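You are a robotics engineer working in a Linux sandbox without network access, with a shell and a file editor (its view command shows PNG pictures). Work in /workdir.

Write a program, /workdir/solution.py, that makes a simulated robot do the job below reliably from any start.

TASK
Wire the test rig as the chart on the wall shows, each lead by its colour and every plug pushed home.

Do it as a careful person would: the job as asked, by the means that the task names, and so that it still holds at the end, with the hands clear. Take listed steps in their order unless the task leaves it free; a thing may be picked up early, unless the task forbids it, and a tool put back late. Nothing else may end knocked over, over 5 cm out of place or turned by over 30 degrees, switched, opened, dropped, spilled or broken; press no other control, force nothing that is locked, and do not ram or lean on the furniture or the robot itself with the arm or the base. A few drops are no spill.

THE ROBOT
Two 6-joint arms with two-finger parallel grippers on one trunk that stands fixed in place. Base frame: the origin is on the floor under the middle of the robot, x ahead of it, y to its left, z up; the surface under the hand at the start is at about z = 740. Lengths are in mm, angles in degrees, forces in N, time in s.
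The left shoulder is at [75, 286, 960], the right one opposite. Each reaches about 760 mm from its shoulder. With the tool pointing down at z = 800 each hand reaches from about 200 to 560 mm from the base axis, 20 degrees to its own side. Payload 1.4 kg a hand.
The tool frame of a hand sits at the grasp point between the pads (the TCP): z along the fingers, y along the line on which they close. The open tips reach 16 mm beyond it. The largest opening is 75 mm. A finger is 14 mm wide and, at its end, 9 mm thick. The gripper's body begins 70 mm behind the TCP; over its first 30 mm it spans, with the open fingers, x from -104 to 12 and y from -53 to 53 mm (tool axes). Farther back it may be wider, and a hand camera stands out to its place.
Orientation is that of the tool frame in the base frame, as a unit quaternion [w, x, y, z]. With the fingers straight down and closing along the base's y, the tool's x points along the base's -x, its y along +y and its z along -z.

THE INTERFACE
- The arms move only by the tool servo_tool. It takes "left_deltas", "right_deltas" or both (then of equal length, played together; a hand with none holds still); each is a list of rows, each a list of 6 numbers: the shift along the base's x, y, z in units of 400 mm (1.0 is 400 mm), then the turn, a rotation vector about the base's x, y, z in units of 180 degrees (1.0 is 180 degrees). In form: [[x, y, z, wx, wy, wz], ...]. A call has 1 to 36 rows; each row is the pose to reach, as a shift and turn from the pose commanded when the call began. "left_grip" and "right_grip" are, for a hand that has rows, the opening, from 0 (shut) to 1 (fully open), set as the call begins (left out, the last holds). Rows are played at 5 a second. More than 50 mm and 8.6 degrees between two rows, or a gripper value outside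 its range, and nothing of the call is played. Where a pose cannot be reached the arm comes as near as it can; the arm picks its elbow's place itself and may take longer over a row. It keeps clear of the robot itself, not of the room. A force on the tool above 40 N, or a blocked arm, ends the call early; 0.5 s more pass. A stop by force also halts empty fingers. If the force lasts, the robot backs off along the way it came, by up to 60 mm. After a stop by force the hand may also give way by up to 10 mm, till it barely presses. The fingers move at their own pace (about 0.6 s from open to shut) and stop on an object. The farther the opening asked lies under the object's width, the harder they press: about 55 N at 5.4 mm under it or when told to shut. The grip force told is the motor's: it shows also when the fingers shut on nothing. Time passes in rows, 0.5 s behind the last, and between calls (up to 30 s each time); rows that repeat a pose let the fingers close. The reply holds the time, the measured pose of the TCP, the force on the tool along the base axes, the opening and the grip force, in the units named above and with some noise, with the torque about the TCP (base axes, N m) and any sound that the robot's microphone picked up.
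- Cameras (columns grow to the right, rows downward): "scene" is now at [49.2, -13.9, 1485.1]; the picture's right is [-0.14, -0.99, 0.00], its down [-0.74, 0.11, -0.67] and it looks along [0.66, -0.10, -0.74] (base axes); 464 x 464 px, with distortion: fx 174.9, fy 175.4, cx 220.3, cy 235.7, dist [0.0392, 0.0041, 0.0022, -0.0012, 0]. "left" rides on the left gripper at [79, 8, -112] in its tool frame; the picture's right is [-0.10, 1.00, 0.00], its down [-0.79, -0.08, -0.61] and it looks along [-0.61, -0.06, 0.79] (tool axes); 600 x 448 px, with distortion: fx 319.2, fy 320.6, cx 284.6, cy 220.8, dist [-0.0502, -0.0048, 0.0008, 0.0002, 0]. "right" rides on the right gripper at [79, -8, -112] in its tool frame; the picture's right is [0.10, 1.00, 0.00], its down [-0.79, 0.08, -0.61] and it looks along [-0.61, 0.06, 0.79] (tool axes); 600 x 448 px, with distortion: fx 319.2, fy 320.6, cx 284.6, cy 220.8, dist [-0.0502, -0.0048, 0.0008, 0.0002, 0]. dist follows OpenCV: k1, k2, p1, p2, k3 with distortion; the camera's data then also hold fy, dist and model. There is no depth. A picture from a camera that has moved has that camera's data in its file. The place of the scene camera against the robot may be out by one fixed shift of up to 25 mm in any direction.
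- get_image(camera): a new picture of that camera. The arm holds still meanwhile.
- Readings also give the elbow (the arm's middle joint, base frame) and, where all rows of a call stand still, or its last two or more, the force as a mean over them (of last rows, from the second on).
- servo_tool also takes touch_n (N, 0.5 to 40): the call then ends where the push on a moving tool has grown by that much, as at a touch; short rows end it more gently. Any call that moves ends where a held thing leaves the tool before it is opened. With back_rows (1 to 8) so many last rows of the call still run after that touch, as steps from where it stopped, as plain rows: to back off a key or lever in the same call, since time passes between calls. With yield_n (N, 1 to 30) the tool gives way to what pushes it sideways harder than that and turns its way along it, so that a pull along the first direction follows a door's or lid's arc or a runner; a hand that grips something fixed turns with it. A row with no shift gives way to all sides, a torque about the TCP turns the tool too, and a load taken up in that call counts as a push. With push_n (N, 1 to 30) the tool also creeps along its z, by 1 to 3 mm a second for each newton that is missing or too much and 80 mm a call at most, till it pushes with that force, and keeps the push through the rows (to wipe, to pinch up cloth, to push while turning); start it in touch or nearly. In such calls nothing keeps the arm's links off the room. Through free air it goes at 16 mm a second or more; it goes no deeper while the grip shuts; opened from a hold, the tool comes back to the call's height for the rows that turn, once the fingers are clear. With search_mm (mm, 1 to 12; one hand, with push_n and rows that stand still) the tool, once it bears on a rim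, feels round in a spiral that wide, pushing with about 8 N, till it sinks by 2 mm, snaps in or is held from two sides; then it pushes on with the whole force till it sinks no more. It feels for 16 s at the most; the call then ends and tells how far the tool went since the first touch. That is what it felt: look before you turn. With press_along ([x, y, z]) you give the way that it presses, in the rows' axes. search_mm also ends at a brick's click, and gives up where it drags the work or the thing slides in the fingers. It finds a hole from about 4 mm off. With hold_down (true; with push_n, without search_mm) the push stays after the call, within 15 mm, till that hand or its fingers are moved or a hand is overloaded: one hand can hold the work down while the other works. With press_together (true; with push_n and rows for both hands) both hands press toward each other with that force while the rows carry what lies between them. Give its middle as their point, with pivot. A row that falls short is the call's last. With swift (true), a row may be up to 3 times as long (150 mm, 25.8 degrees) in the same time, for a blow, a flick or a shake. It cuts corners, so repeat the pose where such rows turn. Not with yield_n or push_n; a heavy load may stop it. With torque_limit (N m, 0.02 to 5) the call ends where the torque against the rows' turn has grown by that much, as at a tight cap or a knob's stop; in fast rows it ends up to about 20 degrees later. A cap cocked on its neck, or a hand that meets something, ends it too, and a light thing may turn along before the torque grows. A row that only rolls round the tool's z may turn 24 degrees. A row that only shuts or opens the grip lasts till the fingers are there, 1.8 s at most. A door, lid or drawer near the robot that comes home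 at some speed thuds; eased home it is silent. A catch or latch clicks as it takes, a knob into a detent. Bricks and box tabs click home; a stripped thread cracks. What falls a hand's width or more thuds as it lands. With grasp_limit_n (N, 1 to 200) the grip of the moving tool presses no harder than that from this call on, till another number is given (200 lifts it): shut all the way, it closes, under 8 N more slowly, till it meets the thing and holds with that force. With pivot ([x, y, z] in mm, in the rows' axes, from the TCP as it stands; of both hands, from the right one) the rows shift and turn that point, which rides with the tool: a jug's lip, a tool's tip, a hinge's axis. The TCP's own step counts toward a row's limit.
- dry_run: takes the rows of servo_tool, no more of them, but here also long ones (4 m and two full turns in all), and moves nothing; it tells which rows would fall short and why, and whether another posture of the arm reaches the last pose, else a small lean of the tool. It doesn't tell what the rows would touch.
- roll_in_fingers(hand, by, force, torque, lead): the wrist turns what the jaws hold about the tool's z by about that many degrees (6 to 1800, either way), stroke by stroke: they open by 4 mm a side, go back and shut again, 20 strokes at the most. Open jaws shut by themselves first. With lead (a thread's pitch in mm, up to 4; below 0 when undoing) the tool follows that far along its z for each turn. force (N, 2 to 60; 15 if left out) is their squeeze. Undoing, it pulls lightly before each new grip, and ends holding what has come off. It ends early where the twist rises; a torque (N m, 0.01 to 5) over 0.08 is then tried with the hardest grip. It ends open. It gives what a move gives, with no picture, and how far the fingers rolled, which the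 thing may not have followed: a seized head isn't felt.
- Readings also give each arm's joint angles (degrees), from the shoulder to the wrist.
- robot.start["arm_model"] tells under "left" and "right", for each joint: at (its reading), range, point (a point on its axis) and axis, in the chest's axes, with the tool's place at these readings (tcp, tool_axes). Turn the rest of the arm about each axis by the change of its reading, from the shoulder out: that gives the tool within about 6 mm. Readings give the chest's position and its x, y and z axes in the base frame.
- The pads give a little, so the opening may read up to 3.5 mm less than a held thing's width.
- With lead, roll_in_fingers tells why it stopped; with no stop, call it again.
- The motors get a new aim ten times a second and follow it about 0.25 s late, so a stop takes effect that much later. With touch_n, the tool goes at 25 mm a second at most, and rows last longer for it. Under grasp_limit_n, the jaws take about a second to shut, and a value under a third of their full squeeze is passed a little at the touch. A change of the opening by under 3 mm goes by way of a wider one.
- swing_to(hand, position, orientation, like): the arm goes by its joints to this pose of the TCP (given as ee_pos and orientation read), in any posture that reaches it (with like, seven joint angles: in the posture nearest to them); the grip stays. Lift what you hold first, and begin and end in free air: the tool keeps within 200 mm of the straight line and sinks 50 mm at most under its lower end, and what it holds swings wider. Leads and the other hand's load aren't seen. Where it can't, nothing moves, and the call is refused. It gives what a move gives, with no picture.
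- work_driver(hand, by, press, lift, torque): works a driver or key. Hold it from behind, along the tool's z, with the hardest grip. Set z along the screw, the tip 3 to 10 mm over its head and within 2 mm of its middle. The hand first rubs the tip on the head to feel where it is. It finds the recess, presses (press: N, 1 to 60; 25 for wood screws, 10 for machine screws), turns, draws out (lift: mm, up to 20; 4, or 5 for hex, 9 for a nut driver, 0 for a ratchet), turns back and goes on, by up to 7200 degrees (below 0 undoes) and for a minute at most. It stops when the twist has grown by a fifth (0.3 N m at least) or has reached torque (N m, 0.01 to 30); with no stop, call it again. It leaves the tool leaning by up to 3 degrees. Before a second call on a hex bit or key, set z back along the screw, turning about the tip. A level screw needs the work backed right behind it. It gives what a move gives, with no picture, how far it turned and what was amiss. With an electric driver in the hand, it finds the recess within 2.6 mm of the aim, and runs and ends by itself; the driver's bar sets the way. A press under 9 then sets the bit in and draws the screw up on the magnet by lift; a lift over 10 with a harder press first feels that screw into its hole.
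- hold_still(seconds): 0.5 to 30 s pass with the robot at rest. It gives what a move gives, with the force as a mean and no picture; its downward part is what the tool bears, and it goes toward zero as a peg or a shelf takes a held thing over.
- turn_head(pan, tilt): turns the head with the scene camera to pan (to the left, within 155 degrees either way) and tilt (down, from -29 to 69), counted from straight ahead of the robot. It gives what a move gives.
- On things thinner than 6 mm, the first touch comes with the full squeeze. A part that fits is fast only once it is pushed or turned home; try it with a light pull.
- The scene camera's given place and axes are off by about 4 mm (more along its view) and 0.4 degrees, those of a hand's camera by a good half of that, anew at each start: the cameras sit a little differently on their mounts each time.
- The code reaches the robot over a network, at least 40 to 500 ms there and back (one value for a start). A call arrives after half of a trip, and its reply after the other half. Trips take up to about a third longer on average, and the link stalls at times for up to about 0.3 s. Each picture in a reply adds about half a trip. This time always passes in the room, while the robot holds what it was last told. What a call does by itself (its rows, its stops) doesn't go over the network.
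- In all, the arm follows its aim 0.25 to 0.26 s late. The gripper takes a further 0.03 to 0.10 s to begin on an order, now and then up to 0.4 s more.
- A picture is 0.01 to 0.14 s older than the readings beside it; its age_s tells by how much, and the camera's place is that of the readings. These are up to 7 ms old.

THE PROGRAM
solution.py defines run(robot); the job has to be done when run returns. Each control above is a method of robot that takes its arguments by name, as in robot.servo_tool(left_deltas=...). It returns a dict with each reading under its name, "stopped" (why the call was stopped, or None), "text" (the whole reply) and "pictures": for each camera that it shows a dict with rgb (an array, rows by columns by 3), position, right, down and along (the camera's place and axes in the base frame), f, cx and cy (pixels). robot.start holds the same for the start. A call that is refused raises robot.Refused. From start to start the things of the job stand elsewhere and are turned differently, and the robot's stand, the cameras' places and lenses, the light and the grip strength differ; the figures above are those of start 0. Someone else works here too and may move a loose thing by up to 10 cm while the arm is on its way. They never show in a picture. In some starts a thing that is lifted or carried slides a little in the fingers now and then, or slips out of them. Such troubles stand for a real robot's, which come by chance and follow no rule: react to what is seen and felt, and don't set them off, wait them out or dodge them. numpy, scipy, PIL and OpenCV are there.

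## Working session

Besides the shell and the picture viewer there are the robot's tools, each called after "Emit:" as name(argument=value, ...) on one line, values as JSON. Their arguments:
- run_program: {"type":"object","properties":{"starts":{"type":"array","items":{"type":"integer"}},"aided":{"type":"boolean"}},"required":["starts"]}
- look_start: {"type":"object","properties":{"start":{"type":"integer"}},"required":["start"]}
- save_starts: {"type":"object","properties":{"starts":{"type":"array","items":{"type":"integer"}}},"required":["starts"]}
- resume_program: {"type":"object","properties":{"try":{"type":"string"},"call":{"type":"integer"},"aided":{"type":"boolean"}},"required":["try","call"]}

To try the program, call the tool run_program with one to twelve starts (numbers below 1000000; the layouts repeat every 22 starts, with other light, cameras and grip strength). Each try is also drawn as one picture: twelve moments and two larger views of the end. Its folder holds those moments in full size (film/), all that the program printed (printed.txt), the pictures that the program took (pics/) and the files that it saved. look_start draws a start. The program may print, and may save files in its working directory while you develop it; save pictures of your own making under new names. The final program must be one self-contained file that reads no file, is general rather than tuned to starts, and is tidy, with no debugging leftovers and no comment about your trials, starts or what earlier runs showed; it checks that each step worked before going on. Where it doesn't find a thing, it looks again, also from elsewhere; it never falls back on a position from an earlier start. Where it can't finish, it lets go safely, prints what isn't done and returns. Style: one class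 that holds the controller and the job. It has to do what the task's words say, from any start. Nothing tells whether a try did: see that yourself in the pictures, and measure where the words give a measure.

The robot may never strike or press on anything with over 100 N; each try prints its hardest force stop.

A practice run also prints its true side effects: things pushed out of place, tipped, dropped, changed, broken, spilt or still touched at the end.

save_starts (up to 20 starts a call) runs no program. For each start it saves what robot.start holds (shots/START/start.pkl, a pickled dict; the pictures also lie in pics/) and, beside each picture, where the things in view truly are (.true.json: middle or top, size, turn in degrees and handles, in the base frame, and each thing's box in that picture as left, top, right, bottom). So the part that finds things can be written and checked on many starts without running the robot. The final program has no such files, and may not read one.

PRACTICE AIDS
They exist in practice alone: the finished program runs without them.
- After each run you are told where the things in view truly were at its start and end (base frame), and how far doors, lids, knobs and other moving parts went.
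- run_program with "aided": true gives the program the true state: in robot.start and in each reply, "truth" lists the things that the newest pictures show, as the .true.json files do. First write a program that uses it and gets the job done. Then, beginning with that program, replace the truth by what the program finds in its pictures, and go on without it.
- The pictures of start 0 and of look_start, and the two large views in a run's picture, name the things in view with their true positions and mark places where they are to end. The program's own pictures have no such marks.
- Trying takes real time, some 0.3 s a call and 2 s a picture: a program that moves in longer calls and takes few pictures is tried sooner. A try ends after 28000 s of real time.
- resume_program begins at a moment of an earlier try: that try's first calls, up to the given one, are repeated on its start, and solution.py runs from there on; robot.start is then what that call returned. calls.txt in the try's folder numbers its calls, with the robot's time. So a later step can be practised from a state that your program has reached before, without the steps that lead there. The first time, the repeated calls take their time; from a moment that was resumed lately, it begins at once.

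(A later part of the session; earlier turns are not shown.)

```bash
cd /workdir && sed -n 1,420p solution.py
```

```text
"""Wire the test rig as its wall chart shows.

All planning is done in the rig's frame: the origin is the middle socket of
the hub, x points into the rig, y to the left and z up (mm and degrees).
The hand cameras measure the rig, the plugs and the fingers by fitting edge
models, and these fits keep a model of the arms' reading errors up to date.
"""
import itertools
from collections import Counter
from types import SimpleNamespace

import cv2
import numpy as np
from scipy.spatial.transform import Rotation

SIDE = {"left": 1, "right": -1}

# The rig, from left to right as on the chart: name, y and kind of each socket.
PORTS = [("POWER", 120.0, "barrel"), ("A", 80.0, "square"), ("B", 40.0, "square"),
         ("C", 0.0, "square"), ("D", -40.0, "square"), ("USB", -80.0, "usb"),
         ("SOUND", -120.0, "jack")]
DEVICES = [("BATTERY", 372.0, "barrel"), ("JOYSTICK", 290.3, "square"),
           ("SONAR", 208.5, "square"), ("SERVO", -208.5, "square"),
           ("CAMERA", -290.3, "usb"), ("SPEAKER", -372.0, "jack")]
PORT_PITCH = 40.0
HUB_FACE = (147.4, -33.4, 31.7)       # half width, lower edge, upper edge
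DEVICE_FACE = (34.4, -34.7, 32.1)
RIG_DEPTH = 69.8
RAIL_EDGE = (-6.0, 410.0, -38.0)      # the front edge of the plate under the boxes: x, half length, z
MAT_Z = -43.0
WALL_X = 85.0
SEARCH_FROM = (-530.0, 80.0, -778.0, 0.0)     # the search begins with the rig an arm's length ahead

# Plugs. A plug's frame sits in the middle of its body, with x toward the tip.
KINDS = {"square": SimpleNamespace(hole=(12.4, 8.9), tip=13.0, width=17.0, round=False),
         "usb": SimpleNamespace(hole=(12.8, 5.3), tip=9.0, width=17.0, round=False),
         "barrel": SimpleNamespace(hole=(6.1, 6.1), tip=10.0, width=13.0, round=True),
         "jack": SimpleNamespace(hole=(4.1, 4.1), tip=14.0, width=13.0, round=True)}
HALF_LENGTH = 13.0
HALF_HEIGHT = 6.5
SLEEVE = 10.0
REST_Z = MAT_Z + HALF_HEIGHT          # the middle of a lying plug
LEAD_Z = MAT_Z + 2.5                  # the middle of a lying lead
LEAD_OPENING = 24.0
HEMMED = 0.05                         # a plug with more of other leads around it cannot be gripped alone
LEAD_REACH = 340.0                    # about as far as a loose plug lies from its mate
CAUGHT = 2.8                          # a tip that goes this deep has found its socket
HOME_GAP = 1.4                        # a plug that seems to stand out more is pushed once more
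MOST_GAP = 2.3                        # and after that, it may seem to stand out this much
MOST_TRIES = 8                        # for each socket

# Colours as log(red / green) and log(blue / green), counted from the mat's.
TINTS = {"red": (1.6, -0.07), "yellow": (0.45, -1.8), "green": (-0.55, -0.39),
         "blue": (-0.54, 1.04), "purple": (0.72, 1.15), "white": (0.18, 0.17)}

# The chart on the wall: its middle, and from there (y, z) its pins and the ends of its lines.
CHART = np.array([WALL_X, 0.0, 230.0])
CHART_PINS = np.array([(218.3, 120.2), (-218.3, 120.2), (-218.3, -120.2), (218.3, -120.2)])
CHART_PORTS = [(162.3 - 54.1 * i, 16.0) for i in range(len(PORTS))]
CHART_DEVICES = [(185.3 - 74.1 * i, -57.0) for i in range(len(DEVICES))]

# The outline of a finger in the tool frame, y counted from its inner face.
FINGER_BACK = [(6.0, 2.9, 13.2), (6.7, 7.6, -14.8), (7.5, 19.4, -44.8)]
FINGER_FRONT = [(-6.0, 0.0, 12.8), (-23.5, 0.7, -4.6), (-45.0, 2.6, -25.2)]
FINGER_END = [(6.0, 0.7, 14.7), (6.0, 1.8, 14.7)]
FINGER_CORNERS = [(6.0, 0.0, 14.7), (-9.0, 0.0, 16.5)]
FINGERTIP = np.array([0.0, 0.0, 14.0])
FULL_OPENING = 75.0
AJAR = 8.0                            # empty fingers stay this far open, so as not to carry off a lead

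# A hand's shut fingers, body, camera and wrist, each by its cross-sections (z, from x, to x, half width).
HAND_SHAPE = [[(15, -6, 6, 3), (-12, -30, 7, 12), (-32, -51, 7, 20), (-50, -94, 8, 25), (-70, -100, 10, 22)],
              [(-65, -70, -16, 54), (-115, -70, -16, 54)],
              [(-106, 60, 88, 15), (-126, -20, 102, 15)],
              [(-100, -35, 15, 30), (-190, -35, 35, 35)]]
HAND_BOX = list(itertools.product((-104, 12), (-53, 53), (-70, -100)))
STAND = (167.0, 824.0, 36.0)          # the beam of the robot's stand: front, middle z, half height
TRAVEL_Z = 60.0

# The arms: the joints that move and their stiffness (N m / rad). Then, in degrees: how far
# a command has to lead each to overcome its friction, half its play, and how far it droops
# unread for each metre of the lever on which the hand's weight acts.
JOINTS = [0, 1, 3, 4, 5, 6]
STIFFNESS = np.array([80.0, 80.0, 80.0, 10.0, 10.0, 10.0])
ELBOW, WRIST_YAW = 2, 4
FRICTION = np.array([0.24, 0.65, 0.5, 0.25, 0.38, 0.25])
PLAY = np.array([0.15, 0.01, 0.01, 0.04, 0.05, 0.04])
DROOP = np.array([0.0, 1.2, 0.0, 3.0, 10.0, 1.0])
HAND_MIDDLE = np.array([-10.0, 0.0, -100.0])
FLEX = 0.05                           # the share of a joint's strain that its reading misses


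class Trouble(Exception):
    """A step did not work out."""


FAULTS = (Trouble, ValueError, cv2.error)      # a failed step, or a measurement that broke down


def pose(shift=(0, 0, 0), turn=(0, 0, 0)):
    """The 4x4 pose with this position and rotation vector."""
    result = np.eye(4)
    result[:3, :3] = Rotation.from_rotvec(np.asarray(turn, float), degrees=True).as_matrix()
    result[:3, 3] = shift
    return result


def tool_pose(position, yaw=0.0, lean=0.0):
    """A hand that points down, leans its fingers ahead and is turned by yaw."""
    return pose(position, (0, 0, yaw)) @ pose(turn=(0, 180 - lean, 0))


def difference(to, start):
    """The shift and rotation vector that lead from one pose to another."""
    turn = Rotation.from_matrix(to[:3, :3] @ start[:3, :3].T).as_rotvec(degrees=True)
    return np.r_[to[:3, 3] - start[:3, 3], turn]


def carry(frame, points):
    """Points given in a frame, expressed in that frame's parent."""
    return np.asarray(points, float) @ frame[:3, :3].T + frame[:3, 3]


def rigid(axes, position):
    """The pose nearest to these slightly noisy axes (columns)."""
    left, _, right = np.linalg.svd(axes)
    result = pose(position)
    result[:3, :3] = left @ right
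    return result


def edge(start, end, count, bright=(0, 0, 0)):
    """Samples of a straight edge: point, step to the next, and the brighter side if known."""
    step = (np.asarray(end, float) - start) / count
    points = start + np.outer(np.arange(count) + 0.5, step)
    return np.hstack([points, np.tile(np.r_[step, bright], (count, 1))])


def ramp(value, low, high):
    """0 at low and beyond, 1 at high and beyond."""
    return np.clip((value - low) / (high - low), 0.0, 1.0)


def heading(frame):
    """The direction of a frame's x axis, seen from above."""
    return np.degrees(np.arctan2(frame[1, 0], frame[0, 0]))


def lean_of(tool):
    """How far a hand that faces the rig leans its fingers ahead."""
    return np.degrees(np.arctan2(tool[0, 2], -tool[2, 2]))


inverse = np.linalg.inv


class RigWiring:
    """The controller and the job."""

    def __init__(self, robot):
        self.robot = robot
        self.reply = robot.start
        # The robot's base in the rig's frame (x, y, z, yaw), then for each arm the
        # lasting and the passing part of its joints' reading errors.
        self.state = np.r_[SEARCH_FROM, np.zeros(24)]
        self.doubt = np.diag(np.r_[[25.0, 25.0, 6.0, 3.0],
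                                   np.tile([1.5, 1.5, 1.5, 2.0, 2.0, 2.5] + [0.25] * 6, 2)] ** 2)
        self.arms = {hand: self.make_arm(hand, 4 + 12 * i) for i, hand in enumerate(SIDE)}
        self.rig_edges = self.make_rig_edges()
        self.hand_points = self.make_hand_points()
        self.busy = None          # the arm that is not parked
        self.leads = {}           # colour: its device and its port, as the chart shows
        self.mat_view = None      # the latest picture of the mat from above
        self.loose = {}           # colour: its plugs as last seen on the mat
        self.plugged = {}         # socket: the colour of the plug in it
        self.latched = set()      # the sockets whose plugs were heard to snap home
        self.seated = {}          # socket whose plug is home: the gap at which it no longer would be
        self.snapped = False      # whether the plug in the hand was heard to snap home
        self.popped = False       # whether a plug was heard to come out
        self.poor_grips = []      # the points at which the fingers did not get a lead alone
        self.failures = Counter()

    # ------------------------------------------------------------ kinematics

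    def make_arm(self, hand, first):
        start = self.robot.start
        model = start["arm_model"][hand]
        chest = rigid(np.array(start["chest axes"], float).T, start["chest position"])
        axes = np.array(model["axis"], float)[JOINTS] @ chest[:3, :3].T
        at = np.array(model["at"], float)[JOINTS]
        arm = SimpleNamespace(
            hand=hand, at=at, q=at, link=at, aim=at, seen_at=at,
            limits=np.array(model["range"], float)[JOINTS].T,
            points=carry(chest, np.array(model["point"])[JOINTS]),
            axes=axes / np.linalg.norm(axes, axis=1, keepdims=True),
            tool=chest @ rigid(np.array(model["tool_axes"], float).T, model["tcp"]),
            lasting=slice(first, first + 6), passing=slice(first + 6, first + 12),
            leads=np.outer((-1, 1), FRICTION + PLAY), adrift=False,
            opening=start[hand + "_grip_width"], held=None)
        arm.command = arm.tool
        arm.told_mount = inverse(self.read_tool(hand)) @ self.read_camera(start["pictures"][hand])
        arm.mount = arm.told_mount
        return arm

    def read_tool(self, hand):
        w, x, y, z = self.reply[hand + "_orientation"]
        return rigid(Rotation.from_quat([x, y, z, w]).as_matrix(), self.reply[hand + "_ee_pos"])

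    @staticmethod
    def read_camera(picture):
        axes = np.array([picture["right"], picture["down"], picture["along"]], float).T
        return rigid(axes, picture["position"])

    @staticmethod
    def forward(arm, q):
        """The tool's pose in the base frame, and its change per degree of each joint."""
        turns = Rotation.from_rotvec(arm.axes * (q - arm.at)[:, None], degrees=True).as_matrix()
        turn, shift, axes, points = np.eye(3), np.zeros(3), [], []
        for step, axis, point in zip(turns, arm.axes, arm.points):
            axes.append(turn @ axis)
            points.append(turn @ point + shift)
            shift = shift + turn @ (point - step @ point)
            turn = turn @ step
        tool = np.eye(4)
        tool[:3, :3], tool[:3, 3] = turn, shift
        tool = tool @ arm.tool
        sweep = np.radians(np.cross(axes, tool[:3, 3] - np.array(points)))
        return tool, np.vstack([sweep.T, np.transpose(axes)])

    def solve(self, arm, goal, q, margin=0.0, mm_per_degree=3.0):
        """Joint angles near q for a pose in the base frame, and by how much they miss it."""
        weight = np.repeat([1.0, mm_per_degree], 3)
        low, high = arm.limits[0] + margin, arm.limits[1] - margin
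        for _ in range(30):
            tool, jacobian = self.forward(arm, q)
            miss = difference(goal, tool) * weight
            if np.linalg.norm(miss) < 0.02:
                break
            jacobian = jacobian * weight[:, None]
            step = np.linalg.solve(jacobian.T @ jacobian + 0.02 * np.eye(6), jacobian.T @ miss)
            q = np.clip(q + step * min(1.0, 20.0 / np.abs(step).max()), low, high)
        return q, np.linalg.norm(miss)

    def base(self):
        return pose(self.state[:3], (0, 0, self.state[3]))

    def offset(self, arm, q):
        """How far the joints truly are from their readings in this posture."""
        tool, jacobian = self.forward(arm, q)
        lever = np.degrees(jacobian[2]) + np.cross(jacobian[3:].T, tool[:3, :3] @ HAND_MIDDLE)[:, 2]
        return self.state[arm.lasting] + self.state[arm.passing] - DROOP * lever / 1000

    def angles(self, arm):
        """Where the joints truly are."""
        return arm.link + self.offset(arm, arm.q) - FLEX * (arm.aim - arm.q)

    def tool(self, arm):
        """Where the tool truly is, in the rig's frame."""
        return self.base() @ self.forward(arm, self.angles(arm))[0]

    def posture(self, arm, goal, margin=4.0):
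        """The joint readings at which the tool is truly at the goal; None if out of reach."""
        goal = inverse(self.base()) @ goal
        dx, dy = goal[:2, 3] - arm.points[0, :2]
        bearing = np.degrees(np.arctan2(dy, dx))
        yaw = np.degrees(np.arctan2(-goal[0, 1], goal[1, 1]))
        twist = (yaw - bearing + 180) % 360 - 180
        guess = np.array([bearing * arm.axes[0, 2], 30, 100, 30, 90,
                          np.clip(twist, -110, 110) * SIDE[arm.hand]])
        q, miss = self.solve(arm, goal, guess, margin)
        return q - self.offset(arm, q) if miss < 0.5 else None

    def sensitivity(self, arm):
        """How the tool's true pose depends on the state."""
        base = self.base()
        tool, jacobian = self.forward(arm, self.angles(arm))
        result = np.zeros((6, len(self.state)))
        result[:3, :3] = np.eye(3)
        result[:3, 3] = np.radians(np.cross([0, 0, 1], base[:3, :3] @ tool[:3, 3]))
        result[5, 3] = 1.0
        jacobian = np.kron(np.eye(2), base[:3, :3]) @ jacobian
        result[:, arm.lasting] = result[:, arm.passing] = jacobian
        return result

    def age_errors(self, arm):
        """The passing errors fade as the arm moves on from where they were measured."""
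        keep = np.ones(len(self.state))
        keep[arm.passing] = 0.9 * np.exp(-np.linalg.norm(arm.q - arm.seen_at) / 60.0)
        self.state *= keep
        self.doubt = self.doubt * np.outer(keep, keep) + np.diag(0.25 ** 2 * (1 - keep ** 2))
        arm.seen_at = arm.q

    def learn(self, sensitivity, change, doubt_after):
        """Take a measured correction of some function of the state into the state."""
        before = sensitivity @ self.doubt @ sensitivity.T
        gain = self.doubt @ sensitivity.T @ inverse(before)
        self.state += gain @ change
        self.doubt -= gain @ (before - doubt_after) @ gain.T
        self.doubt = (self.doubt + self.doubt.T) / 2

    # ---------------------------------------------------------------- motion

    def play(self, arm, aims, opening=None):
        """Command a series of joint angles, one row each."""
        if arm.adrift:
            self.regain(arm)
        poses, last = [], arm.aim
        for aim in aims:
            aim = self.off_stand(arm, aim, arm.opening if opening is None else opening)
            span = difference(self.forward(arm, aim)[0], self.forward(arm, last)[0])
            count = int(max(np.linalg.norm(span[:3]) / 44, np.linalg.norm(span[3:]) / 7.5)) + 1
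            poses += [self.forward(arm, last + (aim - last) * (i + 1) / count)[0]
                      for i in range(count)]
            last = aim
        for first in range(0, len(poses), 36):
            part = poses[first:first + 36]
            rows = [(difference(p, arm.command) / np.repeat([400.0, 180.0], 3)).tolist()
                    for p in part]
            call = {arm.hand + "_deltas": rows}
            if opening is not None and first == 0:
                call[arm.hand + "_grip"] = opening / FULL_OPENING
            try:
                self.take_reply(arm, self.robot.servo_tool(**call))
            except self.robot.Refused as refusal:
                self.regain(arm)
                raise Trouble("a move was refused: %s" % refusal) from refusal
            arm.command, arm.aim = part[-1], last
            stopped = self.reply["stopped"] or ("out of reach" in self.reply["text"] and "out of reach")
            if stopped:
                self.regain(arm)
                raise Trouble("the arm was stopped: %s" % stopped)

    def stand_gap(self, tool, opening):
        """How much nearer to the robot's stand a hand with this pose (base frame) may come."""
        x, _, z = self.hand_at(tool, opening)
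        front, middle, half = STAND
        return np.min(x + 3 * np.maximum(np.abs(z - middle) - half, 0)) - front

    def off_stand(self, arm, q, opening):
        """These joint angles, or ones nearby that keep the hand off the robot's stand."""
        tool = self.forward(arm, q)[0]
        lack = min(-self.stand_gap(tool, opening), 20.0)
        return self.solve(arm, pose((lack, 0, 0)) @ tool, q)[0] if lack > 0.05 else q

    def take_reply(self, arm, reply):
        self.reply = reply
        self.listen(reply)
        arm.opening = reply[arm.hand + "_grip_width"]
        angles = np.array(reply[arm.hand + "_joint angles"], float)[JOINTS]
        self.follow_motors(arm, self.read_tool(arm.hand), angles)

    def listen(self, reply):
        heard = str(reply.get("heard", ""))
        self.snapped |= "snap" in heard
        self.popped |= "pop" in heard

    def follow_motors(self, arm, tool, near):
        """Take the joint angles from a reading of the tool. The links trail them by the play."""
        arm.q = self.solve(arm, tool, near)[0]
        arm.link = np.clip(arm.link, arm.q - PLAY, arm.q + PLAY)

    def regain(self, arm):
        """After a stop neither arm's commanded pose is known, so command one to where it stands."""
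        for other in self.arms.values():
            other.adrift = other is not arm
        arm.command, arm.aim = self.read_tool(arm.hand), arm.q
        x, y, z, w = Rotation.from_matrix(arm.command[:3, :3]).as_quat().tolist()
        try:
            self.take_reply(arm, self.robot.swing_to(
                hand=arm.hand, position=arm.command[:3, 3].tolist(), orientation=[w, x, y, z],
                like=list(self.reply[arm.hand + "_joint angles"])))
        except self.robot.Refused as refusal:
            print("The arm's command could not be reset:", refusal)

    def path(self, arm, start, end, speed):
        """Joint angles that ease the tool between two postures, straight but for keeping off the wall."""
        first, last = self.forward(arm, start)[0], self.forward(arm, end)[0]
        span = difference(last, first)
        seconds = max(np.linalg.norm(span[:3]) / speed, np.abs(end - start).max() / (speed / 5))
        count = int(5 * seconds) + 2
        result, detour = [], np.zeros(6)
        for t in np.arange(1, count) / count:
            share = t * t * (3 - 2 * t)
            q = start + (end - start) * share
            goal = self.forward(arm, q)[0]
            goal[:3, 3] = first[:3, 3] + span[:3] * share
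            fronts = [carry(self.base() @ tool, HAND_BOX)[:, 0].max() for tool in (first, goal, last)]
            allowed = max(fronts[0] * (1 - share) + fronts[2] * share, WALL_X - 35)
            goal[0, 3] -= max(fronts[1] - allowed, 0.0)
            detour = self.solve(arm, goal, q + detour, 2.0, 0.5)[0] - q
            result.append(q + detour)
        return result + [end]

    def lead_along(self, arm, postures, speed):
        """Commands for going through these postures, leading each joint by its friction and play."""
        aims, start, lead = [], arm.link, arm.aim - arm.link
        for end in postures:
            lead = np.select([end < start - 0.08, end > start + 0.08], arm.leads, np.clip(lead, *arm.leads))
            aims += [q + lead for q in self.path(arm, start, end, speed)]
            start = end
        return aims

    def move(self, arm, postures, speed, opening=None):
        """Move through these postures in free air, and learn how much lead each joint needs.

        An arm that ends far from its command gets a new one, since the old may no longer hold.
        """
        aims = self.lead_along(arm, postures, speed)
        arm.link = ([arm.link] + postures)[-2]
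        used = np.outer((-1, 1), postures[-1] - arm.link) > 1.0
        self.play(arm, aims + aims[-1:] * 2, opening)
        lag = difference(arm.command, self.read_tool(arm.hand))
        if np.linalg.norm(lag[:3]) > 26 or np.linalg.norm(lag[3:]) > 4.5:
            self.regain(arm)
            aims = self.lead_along(arm, postures[-1:], speed)
            self.play(arm, aims + aims[-1:] * 2)
            return
        usual = np.outer((-1, 1), FRICTION + PLAY)
        arm.leads += used * (0.25 * np.clip(postures[-1] - arm.link, -0.4, 0.4) + 0.08 * (usual - arm.leads))
```

Emit:
run_program(starts=[2003,2005,2007,2009,2011,2013,2015,2017,2019,2021,2023], aided=false)

```text
start 2003: the program ran to its end; ended at 920 s after 388 calls; force stops 0; side effects: none; picture: runs/052_start2003/film.png
truly, at the start (base frame, mm): red lead middle [233.0, 205.0, 743.0]; red plug middle [232.0, 380.0, 746.0], turned 0.0 degrees; red plug middle [233.0, 31.0, 746.0], turned -180.0 degrees; yellow lead middle [335.0, 202.0, 743.0]; yellow plug middle [316.0, 377.0, 746.0], turned 6.0 degrees; yellow plug middle [355.0, 26.0, 746.0], turned -174.0 degrees; blue lead middle [426.0, 196.0, 743.0]; blue plug middle [452.0, 370.0, 746.0], turned -8.0 degrees; blue plug middle [401.0, 21.0, 746.0], turned 172.0 degrees; green lead middle [293.0, -207.0, 743.0]; green plug middle [298.0, -31.0, 746.0], turned -2.0 degrees; green plug middle [288.0, -384.0, 746.0], turned 178.0 degrees; white lead middle [352.0, -243.0, 743.0]; white plug middle [364.0, -69.0, 746.0], turned -4.0 degrees; white plug middle [340.0, -417.0, 746.0], turned 176.0 degrees; purple lead middle [439.0, -228.0, 743.0]
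truly, at the end (base frame, mm): red lead middle [425.0, 245.0, 770.0]; red plug middle [494.0, 372.0, 782.0], turned -90.0 degrees; red plug middle [494.0, 120.0, 782.0], turned -90.0 degrees; yellow lead middle [432.0, 160.0, 772.0]; yellow plug middle [495.0, 290.0, 782.0], turned -89.0 degrees; yellow plug middle [495.0, 40.0, 782.0], turned -91.0 degrees; blue lead middle [405.0, 146.0, 761.0]; blue plug middle [495.0, 208.0, 782.0], turned -90.0 degrees; blue plug middle [495.0, 80.0, 782.0], turned -90.0 degrees; green lead middle [408.0, -125.0, 766.0]; green plug middle [495.0, -40.0, 782.0], turned -90.0 degrees; green plug middle [495.0, -208.0, 782.0], turned -90.0 degrees; white lead middle [416.0, -187.0, 765.0]; white plug middle [493.0, -80.0, 783.0], turned -89.0 degrees; white plug middle [494.0, -290.0, 782.0], turned -91.0 degrees; purple lead middle [429.0, -247.0, 767.0]
All plugs are home.

start 2005: the program ran to its end; ended at 823 s after 406 calls; force stops 0; side effects: none; picture: runs/052_start2005/film.png
truly, at the start (base frame, mm): red lead middle [301.0, -16.0, 743.0]; red plug middle [299.0, 159.0, 746.0], turned 1.0 degrees; red plug middle [303.0, -191.0, 746.0], turned -179.0 degrees; yellow lead middle [456.0, 6.0, 746.0]; yellow plug middle [469.0, 182.0, 746.0], turned -5.0 degrees; yellow plug middle [441.0, -170.0, 746.0], turned 175.0 degrees; blue lead middle [408.0, 81.0, 743.0]; blue plug middle [375.0, 254.0, 746.0], turned 11.0 degrees; blue plug middle [442.0, -93.0, 746.0], turned -169.0 degrees; green lead middle [259.0, -380.0, 743.0]; green plug middle [257.0, -204.0, 746.0], turned 0.0 degrees; green plug middle [260.0, -557.0, 746.0], turned -180.0 degrees; white lead middle [339.0, -304.0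, 743.0]; white plug middle [338.0, -130.0, 746.0], turned 0.0 degrees; white plug middle [340.0, -479.0, 746.0], turned -180.0 degrees; purple lead middle [410.0, -365.0, 743.0]
truly, at the end (base frame, mm): red lead middle [427.0, 96.0, 773.0]; red plug middle [494.0, 222.0, 782.0], turned -90.0 degrees; red plug middle [493.0, -30.0, 783.0], turned -90.0 degrees; yellow lead middle [431.0, 11.0, 771.0]; yellow plug middle [495.0, 140.0, 782.0], turned -89.0 degrees; yellow plug middle [495.0, -110.0, 782.0], turned -91.0 degrees; blue lead middle [405.0, -1.0, 761.0]; blue plug middle [495.0, 58.0, 782.0], turned -90.0 degrees; blue plug middle [495.0, -69.0, 782.0], turned -92.0 degrees; green lead middle [408.0, -274.0, 763.0]; green plug middle [495.0, -190.0, 782.0], turned -90.0 degrees; green plug middle [495.0, -358.0, 782.0], turned -91.0 degrees; white lead middle [416.0, -338.0, 763.0]; white plug middle [493.0, -230.0, 782.0], turned -90.0 degrees; white plug middle [493.0, -440.0, 781.0], turned -90.0 degrees; purple lead middle [429.0, -397.0, 768.0]
yellow plug for B: the fingers did not shut on the yellow lead alone
All plugs are home.

start 2007: the program ran to its end; ended at 913 s after 470 calls; force stops 0; side effects: none; picture: runs/052_start2007/film.png
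truly, at the start (base frame, mm): red lead middle [251.0, 93.0, 743.0]; red plug middle [260.0, 268.0, 746.0], turned -3.0 degrees; red plug middle [242.0, -81.0, 746.0], turned 177.0 degrees; yellow lead middle [347.0, 82.0, 743.0]; yellow plug middle [363.0, 258.0, 746.0], turned -5.0 degrees; yellow plug middle [331.0, -94.0, 746.0], turned 175.0 degrees; blue lead middle [428.0, 66.0, 743.0]; blue plug middle [447.0, 241.0, 746.0], turned -6.0 degrees; blue plug middle [409.0, -110.0, 746.0], turned 174.0 degrees; green lead middle [241.0, -340.0, 743.0]; green plug middle [246.0, -164.0, 746.0], turned -2.0 degrees; green plug middle [235.0, -517.0, 746.0], turned 178.0 degrees; white lead middle [336.0, -337.0, 743.0]; white plug middle [331.0, -162.0, 746.0], turned 2.0 degrees; white plug middle [340.0, -511.0, 746.0], turned -178.0 degrees; purple lead middle [401.0, -375.0, 743.0]
truly, at the end (base frame, mm): red lead middle [425.0, 95.0, 771.0]; red plug middle [494.0, 222.0, 782.0], turned -90.0 degrees; red plug middle [494.0, -30.0, 782.0], turned -91.0 degrees; yellow lead middle [432.0, 11.0, 773.0]; yellow plug middle [495.0, 140.0, 782.0], turned -90.0 degrees; yellow plug middle [495.0, -109.0, 783.0], turned -91.0 degrees; blue lead middle [405.0, -3.0, 762.0]; blue plug middle [495.0, 58.0, 782.0], turned -90.0 degrees; blue plug middle [495.0, -70.0, 783.0], turned -90.0 degrees; green lead middle [408.0, -275.0, 766.0]; green plug middle [495.0, -190.0, 783.0], turned -88.0 degrees; green plug middle [495.0, -357.0, 783.0], turned -91.0 degrees; white lead middle [416.0, -339.0, 764.0]; white plug middle [493.0, -230.0, 782.0], turned -88.0 degrees; white plug middle [494.0, -440.0, 782.0], turned -90.0 degrees; purple lead middle [429.0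, -397.0, 769.0]
All plugs are home.

start 2009: the program ran to its end; ended at 954 s after 442 calls; force stops 0; side effects: none; picture: runs/052_start2009/film.png
truly, at the start (base frame, mm): red lead middle [285.0, 138.0, 743.0]; red plug middle [266.0, 312.0, 746.0], turned 6.0 degrees; red plug middle [304.0, -36.0, 746.0], turned -174.0 degrees; yellow lead middle [347.0, 188.0, 743.0]; yellow plug middle [354.0, 365.0, 746.0], turned -2.0 degrees; yellow plug middle [340.0, 12.0, 746.0], turned 178.0 degrees; blue lead middle [428.0, 145.0, 743.0]; blue plug middle [409.0, 320.0, 746.0], turned 6.0 degrees; blue plug middle [447.0, -31.0, 746.0], turned -174.0 degrees; green lead middle [288.0, -277.0, 743.0]; green plug middle [291.0, -101.0, 746.0], turned -1.0 degrees; green plug middle [285.0, -454.0, 746.0], turned 179.0 degrees; white lead middle [398.0, -291.0, 743.0]; white plug middle [449.0, -124.0, 746.0], turned -17.0 degrees; white plug middle [346.0, -457.0, 746.0], turned 163.0 degrees; purple lead middle [299.0, -208.0, 747.0]
truly, at the end (base frame, mm): red lead middle [425.0, 194.0, 771.0]; red plug middle [493.0, 322.0, 782.0], turned -89.0 degrees; red plug middle [494.0, 71.0, 782.0], turned -91.0 degrees; yellow lead middle [432.0, 111.0, 773.0]; yellow plug middle [495.0, 240.0, 782.0], turned -90.0 degrees; yellow plug middle [495.0, -10.0, 782.0], turned -90.0 degrees; blue lead middle [405.0, 98.0, 761.0]; blue plug middle [495.0, 158.0, 782.0], turned -90.0 degrees; blue plug middle [495.0, 31.0, 782.0], turned -91.0 degrees; green lead middle [408.0, -176.0, 767.0]; green plug middle [495.0, -90.0, 783.0], turned -89.0 degrees; green plug middle [495.0, -258.0, 782.0], turned -89.0 degrees; white lead middle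 [416.0, -237.0, 766.0]; white plug middle [493.0, -130.0, 782.0], turned -89.0 degrees; white plug middle [493.0, -340.0, 782.0], turned -90.0 degrees; purple lead middle [426.0, -291.0, 770.0]
All plugs are home.

start 2011: the program ran to its end; ended at 1078 s after 499 calls; force stops 0; side effects: none; picture: runs/052_start2011/film.png
truly, at the start (base frame, mm): red lead middle [397.0, 126.0, 743.0]; red plug middle [329.0, 278.0, 746.0], turned 37.0 degrees; red plug middle [403.0, -43.0, 746.0], turned 174.0 degrees; yellow lead middle [372.0, 173.0, 744.0]; yellow plug middle [383.0, 347.0, 746.0], turned -3.0 degrees; yellow plug middle [367.0, -2.0, 746.0], turned 178.0 degrees; blue lead middle [463.0, 182.0, 743.0]; blue plug middle [484.0, 357.0, 746.0], turned -7.0 degrees; blue plug middle [441.0, 7.0, 746.0], turned 173.0 degrees; green lead middle [331.0, -284.0, 743.0]; green plug middle [341.0, -108.0, 746.0], turned -3.0 degrees; green plug middle [321.0, -460.0, 746.0], turned 177.0 degrees; white lead middle [505.0, -282.0, 743.0]; white plug middle [515.0, -108.0, 746.0], turned -3.0 degrees; white plug middle [495.0, -456.0, 746.0], turned 177.0 degrees; purple lead middle [432.0, -261.0, 743.0]
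truly, at the end (base frame, mm): red lead middle [475.0, 195.0, 771.0]; red plug middle [543.0, 322.0, 782.0], turned -89.0 degrees; red plug middle [544.0, 70.0, 782.0], turned -90.0 degrees; yellow lead middle [483.0, 110.0, 773.0]; yellow plug middle [545.0, 240.0, 782.0], turned -90.0 degrees; yellow plug middle [545.0, -10.0, 782.0], turned -90.0 degrees; blue lead middle [455.0, 96.0, 762.0]; blue plug middle [545.0, 158.0, 782.0], turned -90.0 degrees; blue plug middle [545.0, 30.0, 782.0], turned -90.0 degrees; green lead middle [458.0, -175.0, 766.0]; green plug middle [545.0, -90.0, 783.0], turned -89.0 degrees; green plug middle [545.0, -258.0, 782.0], turned -90.0 degrees; white lead middle [467.0, -238.0, 766.0]; white plug middle [543.0, -130.0, 782.0], turned -89.0 degrees; white plug middle [543.0, -340.0, 782.0], turned -91.0 degrees; purple lead middle [478.0, -296.0, 768.0]
white plug for USB: the fingers did not shut on the white plug alone
All plugs are home.

start 2013: the program ran to its end; ended at 1034 s after 465 calls; force stops 0; side effects: none; picture: runs/052_start2013/film.png
truly, at the start (base frame, mm): red lead middle [215.0, 160.0, 743.0]; red plug middle [243.0, -12.0, 746.0], turned -171.0 degrees; yellow lead middle [277.0, 156.0, 743.0]; yellow plug middle [277.0, 333.0, 746.0], turned 0.0 degrees; yellow plug middle [277.0, -20.0, 746.0], turned 180.0 degrees; blue lead middle [398.0, 122.0, 743.0]; blue plug middle [394.0, 298.0, 746.0], turned 1.0 degrees; blue plug middle [401.0, -55.0, 746.0], turned -179.0 degrees; green lead middle [213.0, -274.0, 743.0]; green plug middle [188.0, -99.0, 746.0], turned 8.0 degrees; green plug middle [237.0, -448.0, 746.0], turned -172.0 degrees; white lead middle [274.0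, -263.0, 743.0]; white plug middle [265.0, -89.0, 746.0], turned 3.0 degrees; white plug middle [284.0, -437.0, 746.0], turned -177.0 degrees; purple lead middle [351.0, -270.0, 743.0]; purple plug middle [313.0, -97.0, 746.0], turned 12.0 degrees
truly, at the end (base frame, mm): red lead middle [375.0, 194.0, 771.0]; red plug middle [443.0, 322.0, 783.0], turned -88.0 degrees; red plug middle [444.0, 70.0, 782.0], turned -90.0 degrees; yellow lead middle [382.0, 111.0, 773.0]; yellow plug middle [445.0, 240.0, 782.0], turned -90.0 degrees; yellow plug middle [445.0, -10.0, 782.0], turned -91.0 degrees; blue lead middle [355.0, 97.0, 761.0]; blue plug middle [445.0, 158.0, 782.0], turned -90.0 degrees; blue plug middle [445.0, 30.0, 782.0], turned -90.0 degrees; green lead middle [358.0, -176.0, 766.0]; green plug middle [445.0, -90.0, 782.0], turned -88.0 degrees; green plug middle [445.0, -258.0, 783.0], turned -89.0 degrees; white lead middle [366.0, -237.0, 766.0]; white plug middle [443.0, -130.0, 782.0], turned -89.0 degrees; white plug middle [444.0, -340.0, 782.0], turned -90.0 degrees; purple lead middle [379.0, -297.0, 767.0]
All plugs are home.

start 2015: the program ran to its end; ended at 834 s after 439 calls; force stops 0; side effects: none; picture: runs/052_start2015/film.png
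truly, at the start (base frame, mm): red lead middle [217.0, 39.0, 743.0]; red plug middle [224.0, 214.0, 746.0], turned -2.0 degrees; red plug middle [210.0, -136.0, 746.0], turned 178.0 degrees; yellow lead middle [287.0, 107.0, 743.0]; yellow plug middle [275.0, 283.0, 746.0], turned 4.0 degrees; yellow plug middle [299.0, -69.0, 746.0], turned -176.0 degrees; blue lead middle [394.0, 117.0, 743.0]; blue plug middle [391.0, 293.0, 746.0], turned 1.0 degrees; blue plug middle [396.0, -59.0, 746.0], turned -179.0 degrees; green lead middle [233.0, -334.0, 743.0]; green plug middle [256.0, -159.0, 746.0], turned -8.0 degrees; white lead middle [283.0, -335.0, 743.0]; white plug middle [313.0, -163.0, 746.0], turned -10.0 degrees; white plug middle [253.0, -507.0, 746.0], turned 170.0 degrees; purple lead middle [372.0, -332.0, 743.0]; purple plug middle [366.0, -156.0, 746.0], turned 2.0 degrees
truly, at the end (base frame, mm): red lead middle [377.0, 145.0, 771.0]; red plug middle [443.0, 272.0, 781.0], turned -91.0 degrees; red plug middle [444.0, 20.0, 782.0], turned -90.0 degrees; yellow lead middle [377.0, 65.0, 771.0]; yellow plug middle [445.0, 190.0, 782.0], turned -89.0 degrees; yellow plug middle [445.0, -60.0, 782.0], turned -90.0 degrees; blue lead middle [355.0, 49.0, 761.0]; blue plug middle [445.0, 108.0, 782.0], turned -90.0 degrees; blue plug middle [445.0, -20.0, 782.0], turned -90.0 degrees; green lead middle [359.0, -225.0, 764.0]; green plug middle [446.0, -140.0, 782.0], turned -90.0 degrees; green plug middle [445.0, -308.0, 782.0], turned -90.0 degrees; white lead middle [367.0, -287.0, 764.0]; white plug middle [444.0, -180.0, 782.0], turned -90.0 degrees; white plug middle [444.0, -390.0, 782.0], turned -90.0 degrees; purple lead middle [380.0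, -347.0, 767.0]
All plugs are home.

start 2017: the program ran to its end; ended at 862 s after 444 calls; force stops 0; side effects: none; picture: runs/052_start2017/film.png
truly, at the start (base frame, mm): red lead middle [265.0, 150.0, 743.0]; red plug middle [292.0, 322.0, 746.0], turned -9.0 degrees; red plug middle [238.0, -23.0, 746.0], turned 171.0 degrees; yellow lead middle [346.0, 197.0, 743.0]; yellow plug middle [355.0, 373.0, 746.0], turned -3.0 degrees; yellow plug middle [337.0, 21.0, 746.0], turned 177.0 degrees; blue lead middle [436.0, 82.0, 743.0]; blue plug middle [409.0, 256.0, 746.0], turned 9.0 degrees; blue plug middle [463.0, -93.0, 746.0], turned -171.0 degrees; green lead middle [328.0, -185.0, 746.0]; green plug middle [394.0, -21.0, 746.0], turned -21.0 degrees; green plug middle [268.0, -351.0, 746.0], turned 159.0 degrees; white lead middle [345.0, -269.0, 743.0]; white plug middle [366.0, -96.0, 746.0], turned -7.0 degrees; white plug middle [324.0, -442.0, 746.0], turned 173.0 degrees; purple lead middle [431.0, -269.0, 743.0]
truly, at the end (base frame, mm): red lead middle [428.0, 195.0, 771.0]; red plug middle [494.0, 322.0, 782.0], turned -90.0 degrees; red plug middle [494.0, 70.0, 782.0], turned -90.0 degrees; yellow lead middle [426.0, 116.0, 772.0]; yellow plug middle [495.0, 240.0, 782.0], turned -90.0 degrees; yellow plug middle [495.0, -9.0, 783.0], turned -91.0 degrees; blue lead middle [405.0, 98.0, 760.0]; blue plug middle [495.0, 158.0, 782.0], turned -90.0 degrees; blue plug middle [495.0, 30.0, 782.0], turned -90.0 degrees; green lead middle [409.0, -173.0, 767.0]; green plug middle [495.0, -90.0, 782.0], turned -89.0 degrees; green plug middle [496.0, -258.0, 782.0], turned -90.0 degrees; white lead middle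 [416.0, -237.0, 766.0]; white plug middle [493.0, -130.0, 783.0], turned -89.0 degrees; white plug middle [494.0, -340.0, 782.0], turned -90.0 degrees; purple lead middle [431.0, -297.0, 764.0]
All plugs are home.

start 2019: the program ran to its end; ended at 838 s after 410 calls; force stops 0; side effects: none; picture: runs/052_start2019/film.png
truly, at the start (base frame, mm): red lead middle [369.0, 135.0, 743.0]; red plug middle [364.0, 310.0, 746.0], turned 2.0 degrees; red plug middle [374.0, -40.0, 746.0], turned -178.0 degrees; yellow lead middle [459.0, 32.0, 743.0]; yellow plug middle [421.0, 205.0, 746.0], turned 15.0 degrees; yellow plug middle [514.0, -135.0, 746.0], turned -165.0 degrees; blue lead middle [462.0, 140.0, 743.0]; blue plug middle [443.0, 316.0, 746.0], turned 6.0 degrees; blue plug middle [481.0, -35.0, 746.0], turned -174.0 degrees; green lead middle [309.0, -305.0, 743.0]; green plug middle [293.0, -129.0, 746.0], turned 5.0 degrees; green plug middle [325.0, -481.0, 746.0], turned -175.0 degrees; white lead middle [391.0, -279.0, 743.0]; white plug middle [370.0, -106.0, 746.0], turned 7.0 degrees; white plug middle [412.0, -452.0, 746.0], turned -173.0 degrees; purple lead middle [453.0, -335.0, 743.0]
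truly, at the end (base frame, mm): red lead middle [477.0, 146.0, 771.0]; red plug middle [544.0, 272.0, 782.0], turned -90.0 degrees; red plug middle [544.0, 20.0, 782.0], turned -91.0 degrees; yellow lead middle [480.0, 63.0, 764.0]; yellow plug middle [545.0, 190.0, 782.0], turned -90.0 degrees; yellow plug middle [545.0, -59.0, 781.0], turned -92.0 degrees; blue lead middle [455.0, 48.0, 762.0]; blue plug middle [545.0, 109.0, 782.0], turned -91.0 degrees; blue plug middle [545.0, -20.0, 783.0], turned -91.0 degrees; green lead middle [458.0, -226.0, 766.0]; green plug middle [545.0, -140.0, 782.0], turned -88.0 degrees; green plug middle [545.0, -308.0, 782.0], turned -90.0 degrees; white lead middle [466.0, -287.0, 766.0]; white plug middle [543.0, -180.0, 783.0], turned -89.0 degrees; white plug middle [543.0, -390.0, 782.0], turned -91.0 degrees; purple lead middle [479.0, -347.0, 768.0]
All plugs are home.

start 2021: the program ran to its end; ended at 1089 s after 525 calls; force stops 0; side effects: none; picture: runs/052_start2021/film.png
truly, at the start (base frame, mm): red lead middle [227.0, 189.0, 743.0]; red plug middle [244.0, 363.0, 746.0], turned -6.0 degrees; red plug middle [210.0, 15.0, 746.0], turned 174.0 degrees; yellow lead middle [355.0, 115.0, 747.0]; yellow plug middle [310.0, 287.0, 746.0], turned 15.0 degrees; yellow plug middle [399.0, -55.0, 746.0], turned -165.0 degrees; blue lead middle [369.0, 192.0, 743.0]; blue plug middle [356.0, 368.0, 746.0], turned 4.0 degrees; blue plug middle [381.0, 16.0, 746.0], turned -176.0 degrees; green lead middle [218.0, -258.0, 743.0]; green plug middle [248.0, -84.0, 746.0], turned -9.0 degrees; green plug middle [189.0, -432.0, 746.0], turned 171.0 degrees; white lead middle [304.0, -178.0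, 743.0]; white plug middle [327.0, -5.0, 746.0], turned -7.0 degrees; white plug middle [281.0, -351.0, 746.0], turned 173.0 degrees; purple lead middle [355.0, -250.0, 743.0]
truly, at the end (base frame, mm): red lead middle [380.0, 196.0, 765.0]; red plug middle [443.0, 322.0, 782.0], turned -89.0 degrees; red plug middle [444.0, 70.0, 781.0], turned -90.0 degrees; yellow lead middle [380.0, 117.0, 763.0]; yellow plug middle [445.0, 240.0, 782.0], turned -90.0 degrees; yellow plug middle [445.0, -9.0, 782.0], turned -91.0 degrees; blue lead middle [355.0, 98.0, 762.0]; blue plug middle [445.0, 158.0, 782.0], turned -90.0 degrees; blue plug middle [445.0, 31.0, 782.0], turned -91.0 degrees; green lead middle [359.0, -175.0, 764.0]; green plug middle [445.0, -90.0, 782.0], turned -89.0 degrees; green plug middle [445.0, -258.0, 782.0], turned -89.0 degrees; white lead middle [367.0, -237.0, 763.0]; white plug middle [443.0, -130.0, 782.0], turned -89.0 degrees; white plug middle [444.0, -340.0, 782.0], turned -90.0 degrees; purple lead middle [379.0, -296.0, 764.0]
red plug for POWER: the fingers did not get around the red plug again
yellow plug for JOYSTICK: the yellow plug does not sit right in the fingers
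All plugs are home.

start 2023: the program ran to its end; ended at 856 s after 405 calls; force stops 0; side effects: none; picture: runs/052_start2023/film.png
truly, at the start (base frame, mm): red lead middle [344.0, 160.0, 743.0]; red plug middle [350.0, 335.0, 746.0], turned -2.0 degrees; red plug middle [338.0, -15.0, 746.0], turned 178.0 degrees; yellow lead middle [393.0, 186.0, 743.0]; yellow plug middle [413.0, 361.0, 746.0], turned -7.0 degrees; yellow plug middle [373.0, 10.0, 746.0], turned 173.0 degrees; blue lead middle [497.0, 132.0, 743.0]; blue plug middle [494.0, 308.0, 746.0], turned 1.0 degrees; blue plug middle [501.0, -45.0, 746.0], turned -179.0 degrees; green lead middle [331.0, -292.0, 743.0]; green plug middle [344.0, -116.0, 746.0], turned -4.0 degrees; green plug middle [319.0, -468.0, 746.0], turned 176.0 degrees; white lead middle [401.0, -263.0, 743.0]; white plug middle [389.0, -88.0, 746.0], turned 4.0 degrees; white plug middle [412.0, -437.0, 746.0], turned -176.0 degrees; purple lead middle [469.0, -232.0, 743.0]
truly, at the end (base frame, mm): red lead middle [475.0, 195.0, 771.0]; red plug middle [543.0, 322.0, 782.0], turned -90.0 degrees; red plug middle [544.0, 70.0, 782.0], turned -90.0 degrees; yellow lead middle [482.0, 110.0, 772.0]; yellow plug middle [545.0, 240.0, 782.0], turned -90.0 degrees; yellow plug middle [545.0, -9.0, 782.0], turned -91.0 degrees; blue lead middle [455.0, 98.0, 761.0]; blue plug middle [545.0, 158.0, 782.0], turned -90.0 degrees; blue plug middle [545.0, 31.0, 782.0], turned -91.0 degrees; green lead middle [458.0, -175.0, 765.0]; green plug middle [545.0, -90.0, 782.0], turned -89.0 degrees; green plug middle [545.0, -258.0, 782.0], turned -90.0 degrees; white lead middle [466.0, -236.0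, 767.0]; white plug middle [543.0, -130.0, 782.0], turned -90.0 degrees; white plug middle [543.0, -339.0, 783.0], turned -92.0 degrees; purple lead middle [479.0, -297.0, 768.0]
All plugs are home.
```

```bash
cd /workdir && cat v1.py && python v1.py 052
```

```text
# crops of the last side views of given sockets: v1.py RUNPREFIX
import sys,glob,json,cv2,numpy as np,os
def crop(f,name,label):
    im=cv2.imread(f); im=(255*(im[::-1,::-1]/255)**.7).astype(np.uint8)
    b,g,r=[np.log(im[...,k].astype(float)+6) for k in range(3)]
    m=((r-g>0.25)&(b-g>0.35)) if name!='BAT' else ((r-g>0.7)&(b-g<0.3))
    m[:250]=0; m[400:]=0; m[:,:150]=0; m[:,480:]=0
    t=cv2.distanceTransform(m.astype(np.uint8),cv2.DIST_L2,5)
    y,x=np.unravel_index(t.argmax(),t.shape); y=int(np.clip(y,40,400)); x=int(np.clip(x,55,540))
    c=cv2.resize(im[y-35:y+35,x-50:x+50],None,fx=2,fy=2,interpolation=cv2.INTER_CUBIC)
    cv2.putText(c,label+' '+name,(3,14),0,0.5,(0,255,255),1); return c,t.max()
rows=[]
for d in sorted(glob.glob(f'runs/{sys.argv[1]}_*')):
    F=sorted(glob.glob(d+'/pics/*.png'),key=lambda f:int(os.path.basename(f).split('_')[0])); s=d.split('start')[1]
    first=next((k for k in range(-12,-17,-1) if crop(F[k],'SPK',s)[1]>5),-12)
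    snd=max((crop(F[k],'SND',s) for k in range(first+3,-8)),key=lambda c:c[1])
    rows.append(np.hstack([crop(F[first],'SPK',s)[0],snd[0],crop(F[-1],'BAT',s)[0]]))
if len(rows)%2: rows.append(np.zeros_like(rows[0]))
cv2.imwrite('tmp/a.png',np.vstack([np.hstack(rows[i:i+2]) for i in range(0,len(rows),2)]))
```

View /workdir/tmp/a.png

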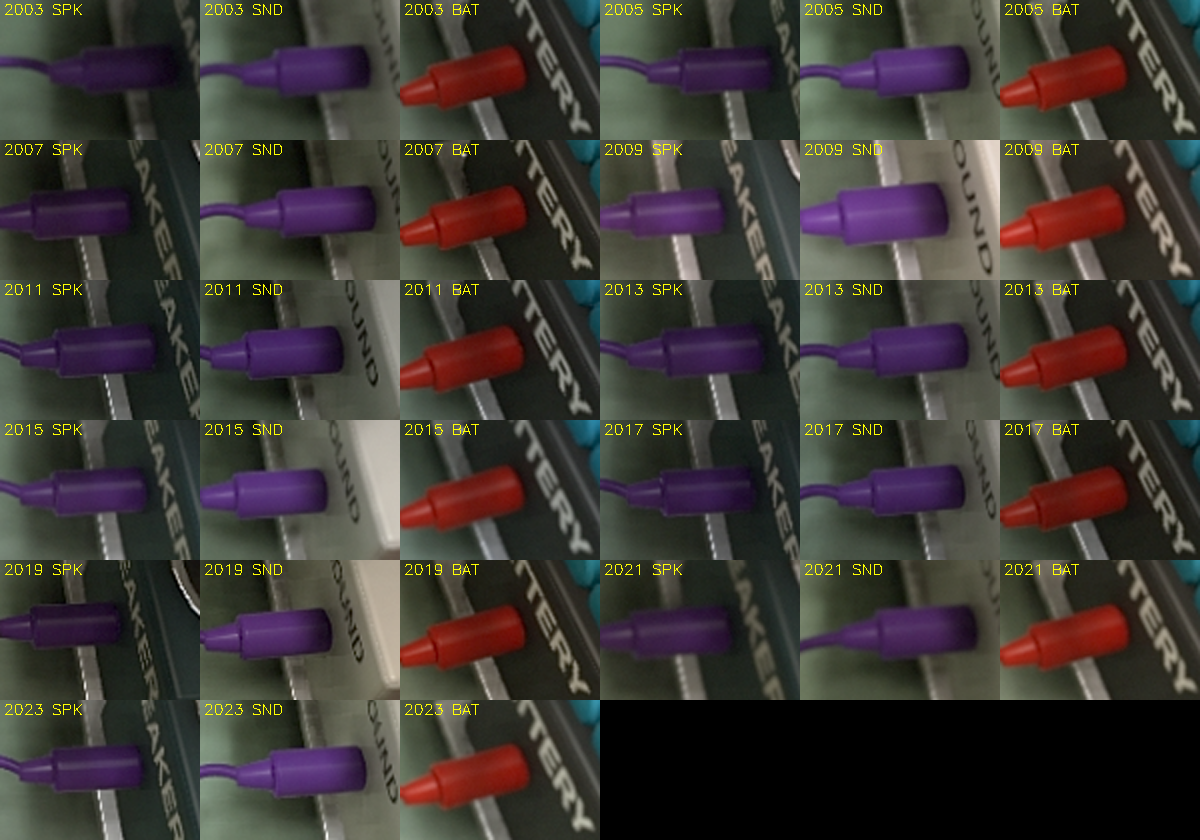

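```bash
cd /workdir && ls runs/052_start2021 && head -5 runs/052_start2021/calls.txt | cut -c1-300; for d in runs/051_* runs/052_*; do echo "$d snap=$(grep -ci snap $d/calls.txt) pop=$(grep -ci 'pop' $d/calls.txt) thud=$(grep -ci thud $d/calls.txt) | $(tr '\n' ';' < $d/printed.txt | cut -c1-420)"; done
```

```text
calls.txt
film
film.png
pics
printed.txt
solution.py
1 3.9 s servo_tool
2 7.4 s servo_tool
3 8.7 s turn_head
4 9.0 s get_image
5 12.7 s servo_tool
runs/051_start2002 snap=0 pop=0 thud=0 | All plugs are home.;
runs/051_start2004 snap=0 pop=0 thud=0 | All plugs are home.;
runs/051_start2006 snap=0 pop=0 thud=0 | All plugs are home.;
runs/051_start2008 snap=0 pop=0 thud=0 | All plugs are home.;
runs/051_start2010 snap=0 pop=0 thud=0 | white plug for CAMERA: the white plug did not go into CAMERA;white plug for USB: the white plug does not come to lie well;All plugs are home.;
runs/051_start2012 snap=0 pop=0 thud=0 | All plugs are home.;
runs/051_start2014 snap=0 pop=0 thud=0 | All plugs are home.;
runs/051_start2016 snap=0 pop=0 thud=0 | All plugs are home.;
runs/051_start2018 snap=0 pop=0 thud=0 | While leaning the hand: the arm was stopped: stopped in row 6 (right hand): the force on the tool passed its limit at 40 N (the readings are from after the stop); the commanded pose is now the measured one;green plug for SERVO: the fingers did not shut on the green plug alone;While leaning the hand: the arm was stopped: stopped in row 6 (right hand): the force on the tool passed its limit at 40 N (the readings are fr
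runs/051_start2020 snap=0 pop=0 thud=0 | white plug for CAMERA: the fingers did not shut on the white plug alone;All plugs are home.;
runs/051_start2022 snap=0 pop=0 thud=0 | All plugs are home.;
runs/052_start2003 snap=0 pop=0 thud=0 | All plugs are home.;
runs/052_start2005 snap=0 pop=0 thud=0 | yellow plug for B: the fingers did not shut on the yellow lead alone;All plugs are home.;
runs/052_start2007 snap=0 pop=0 thud=0 | All plugs are home.;
runs/052_start2009 snap=0 pop=0 thud=0 | All plugs are home.;
runs/052_start2011 snap=0 pop=0 thud=0 | white plug for USB: the fingers did not shut on the white plug alone;All plugs are home.;
runs/052_start2013 snap=0 pop=0 thud=0 | All plugs are home.;
runs/052_start2015 snap=0 pop=0 thud=0 | All plugs are home.;
runs/052_start2017 snap=0 pop=0 thud=0 | All plugs are home.;
runs/052_start2019 snap=0 pop=0 thud=0 | All plugs are home.;
runs/052_start2021 snap=0 pop=0 thud=0 | red plug for POWER: the fingers did not get around the red plug again;yellow plug for JOYSTICK: the yellow plug does not sit right in the fingers;All plugs are home.;
runs/052_start2023 snap=0 pop=0 thud=0 | All plugs are home.;
```

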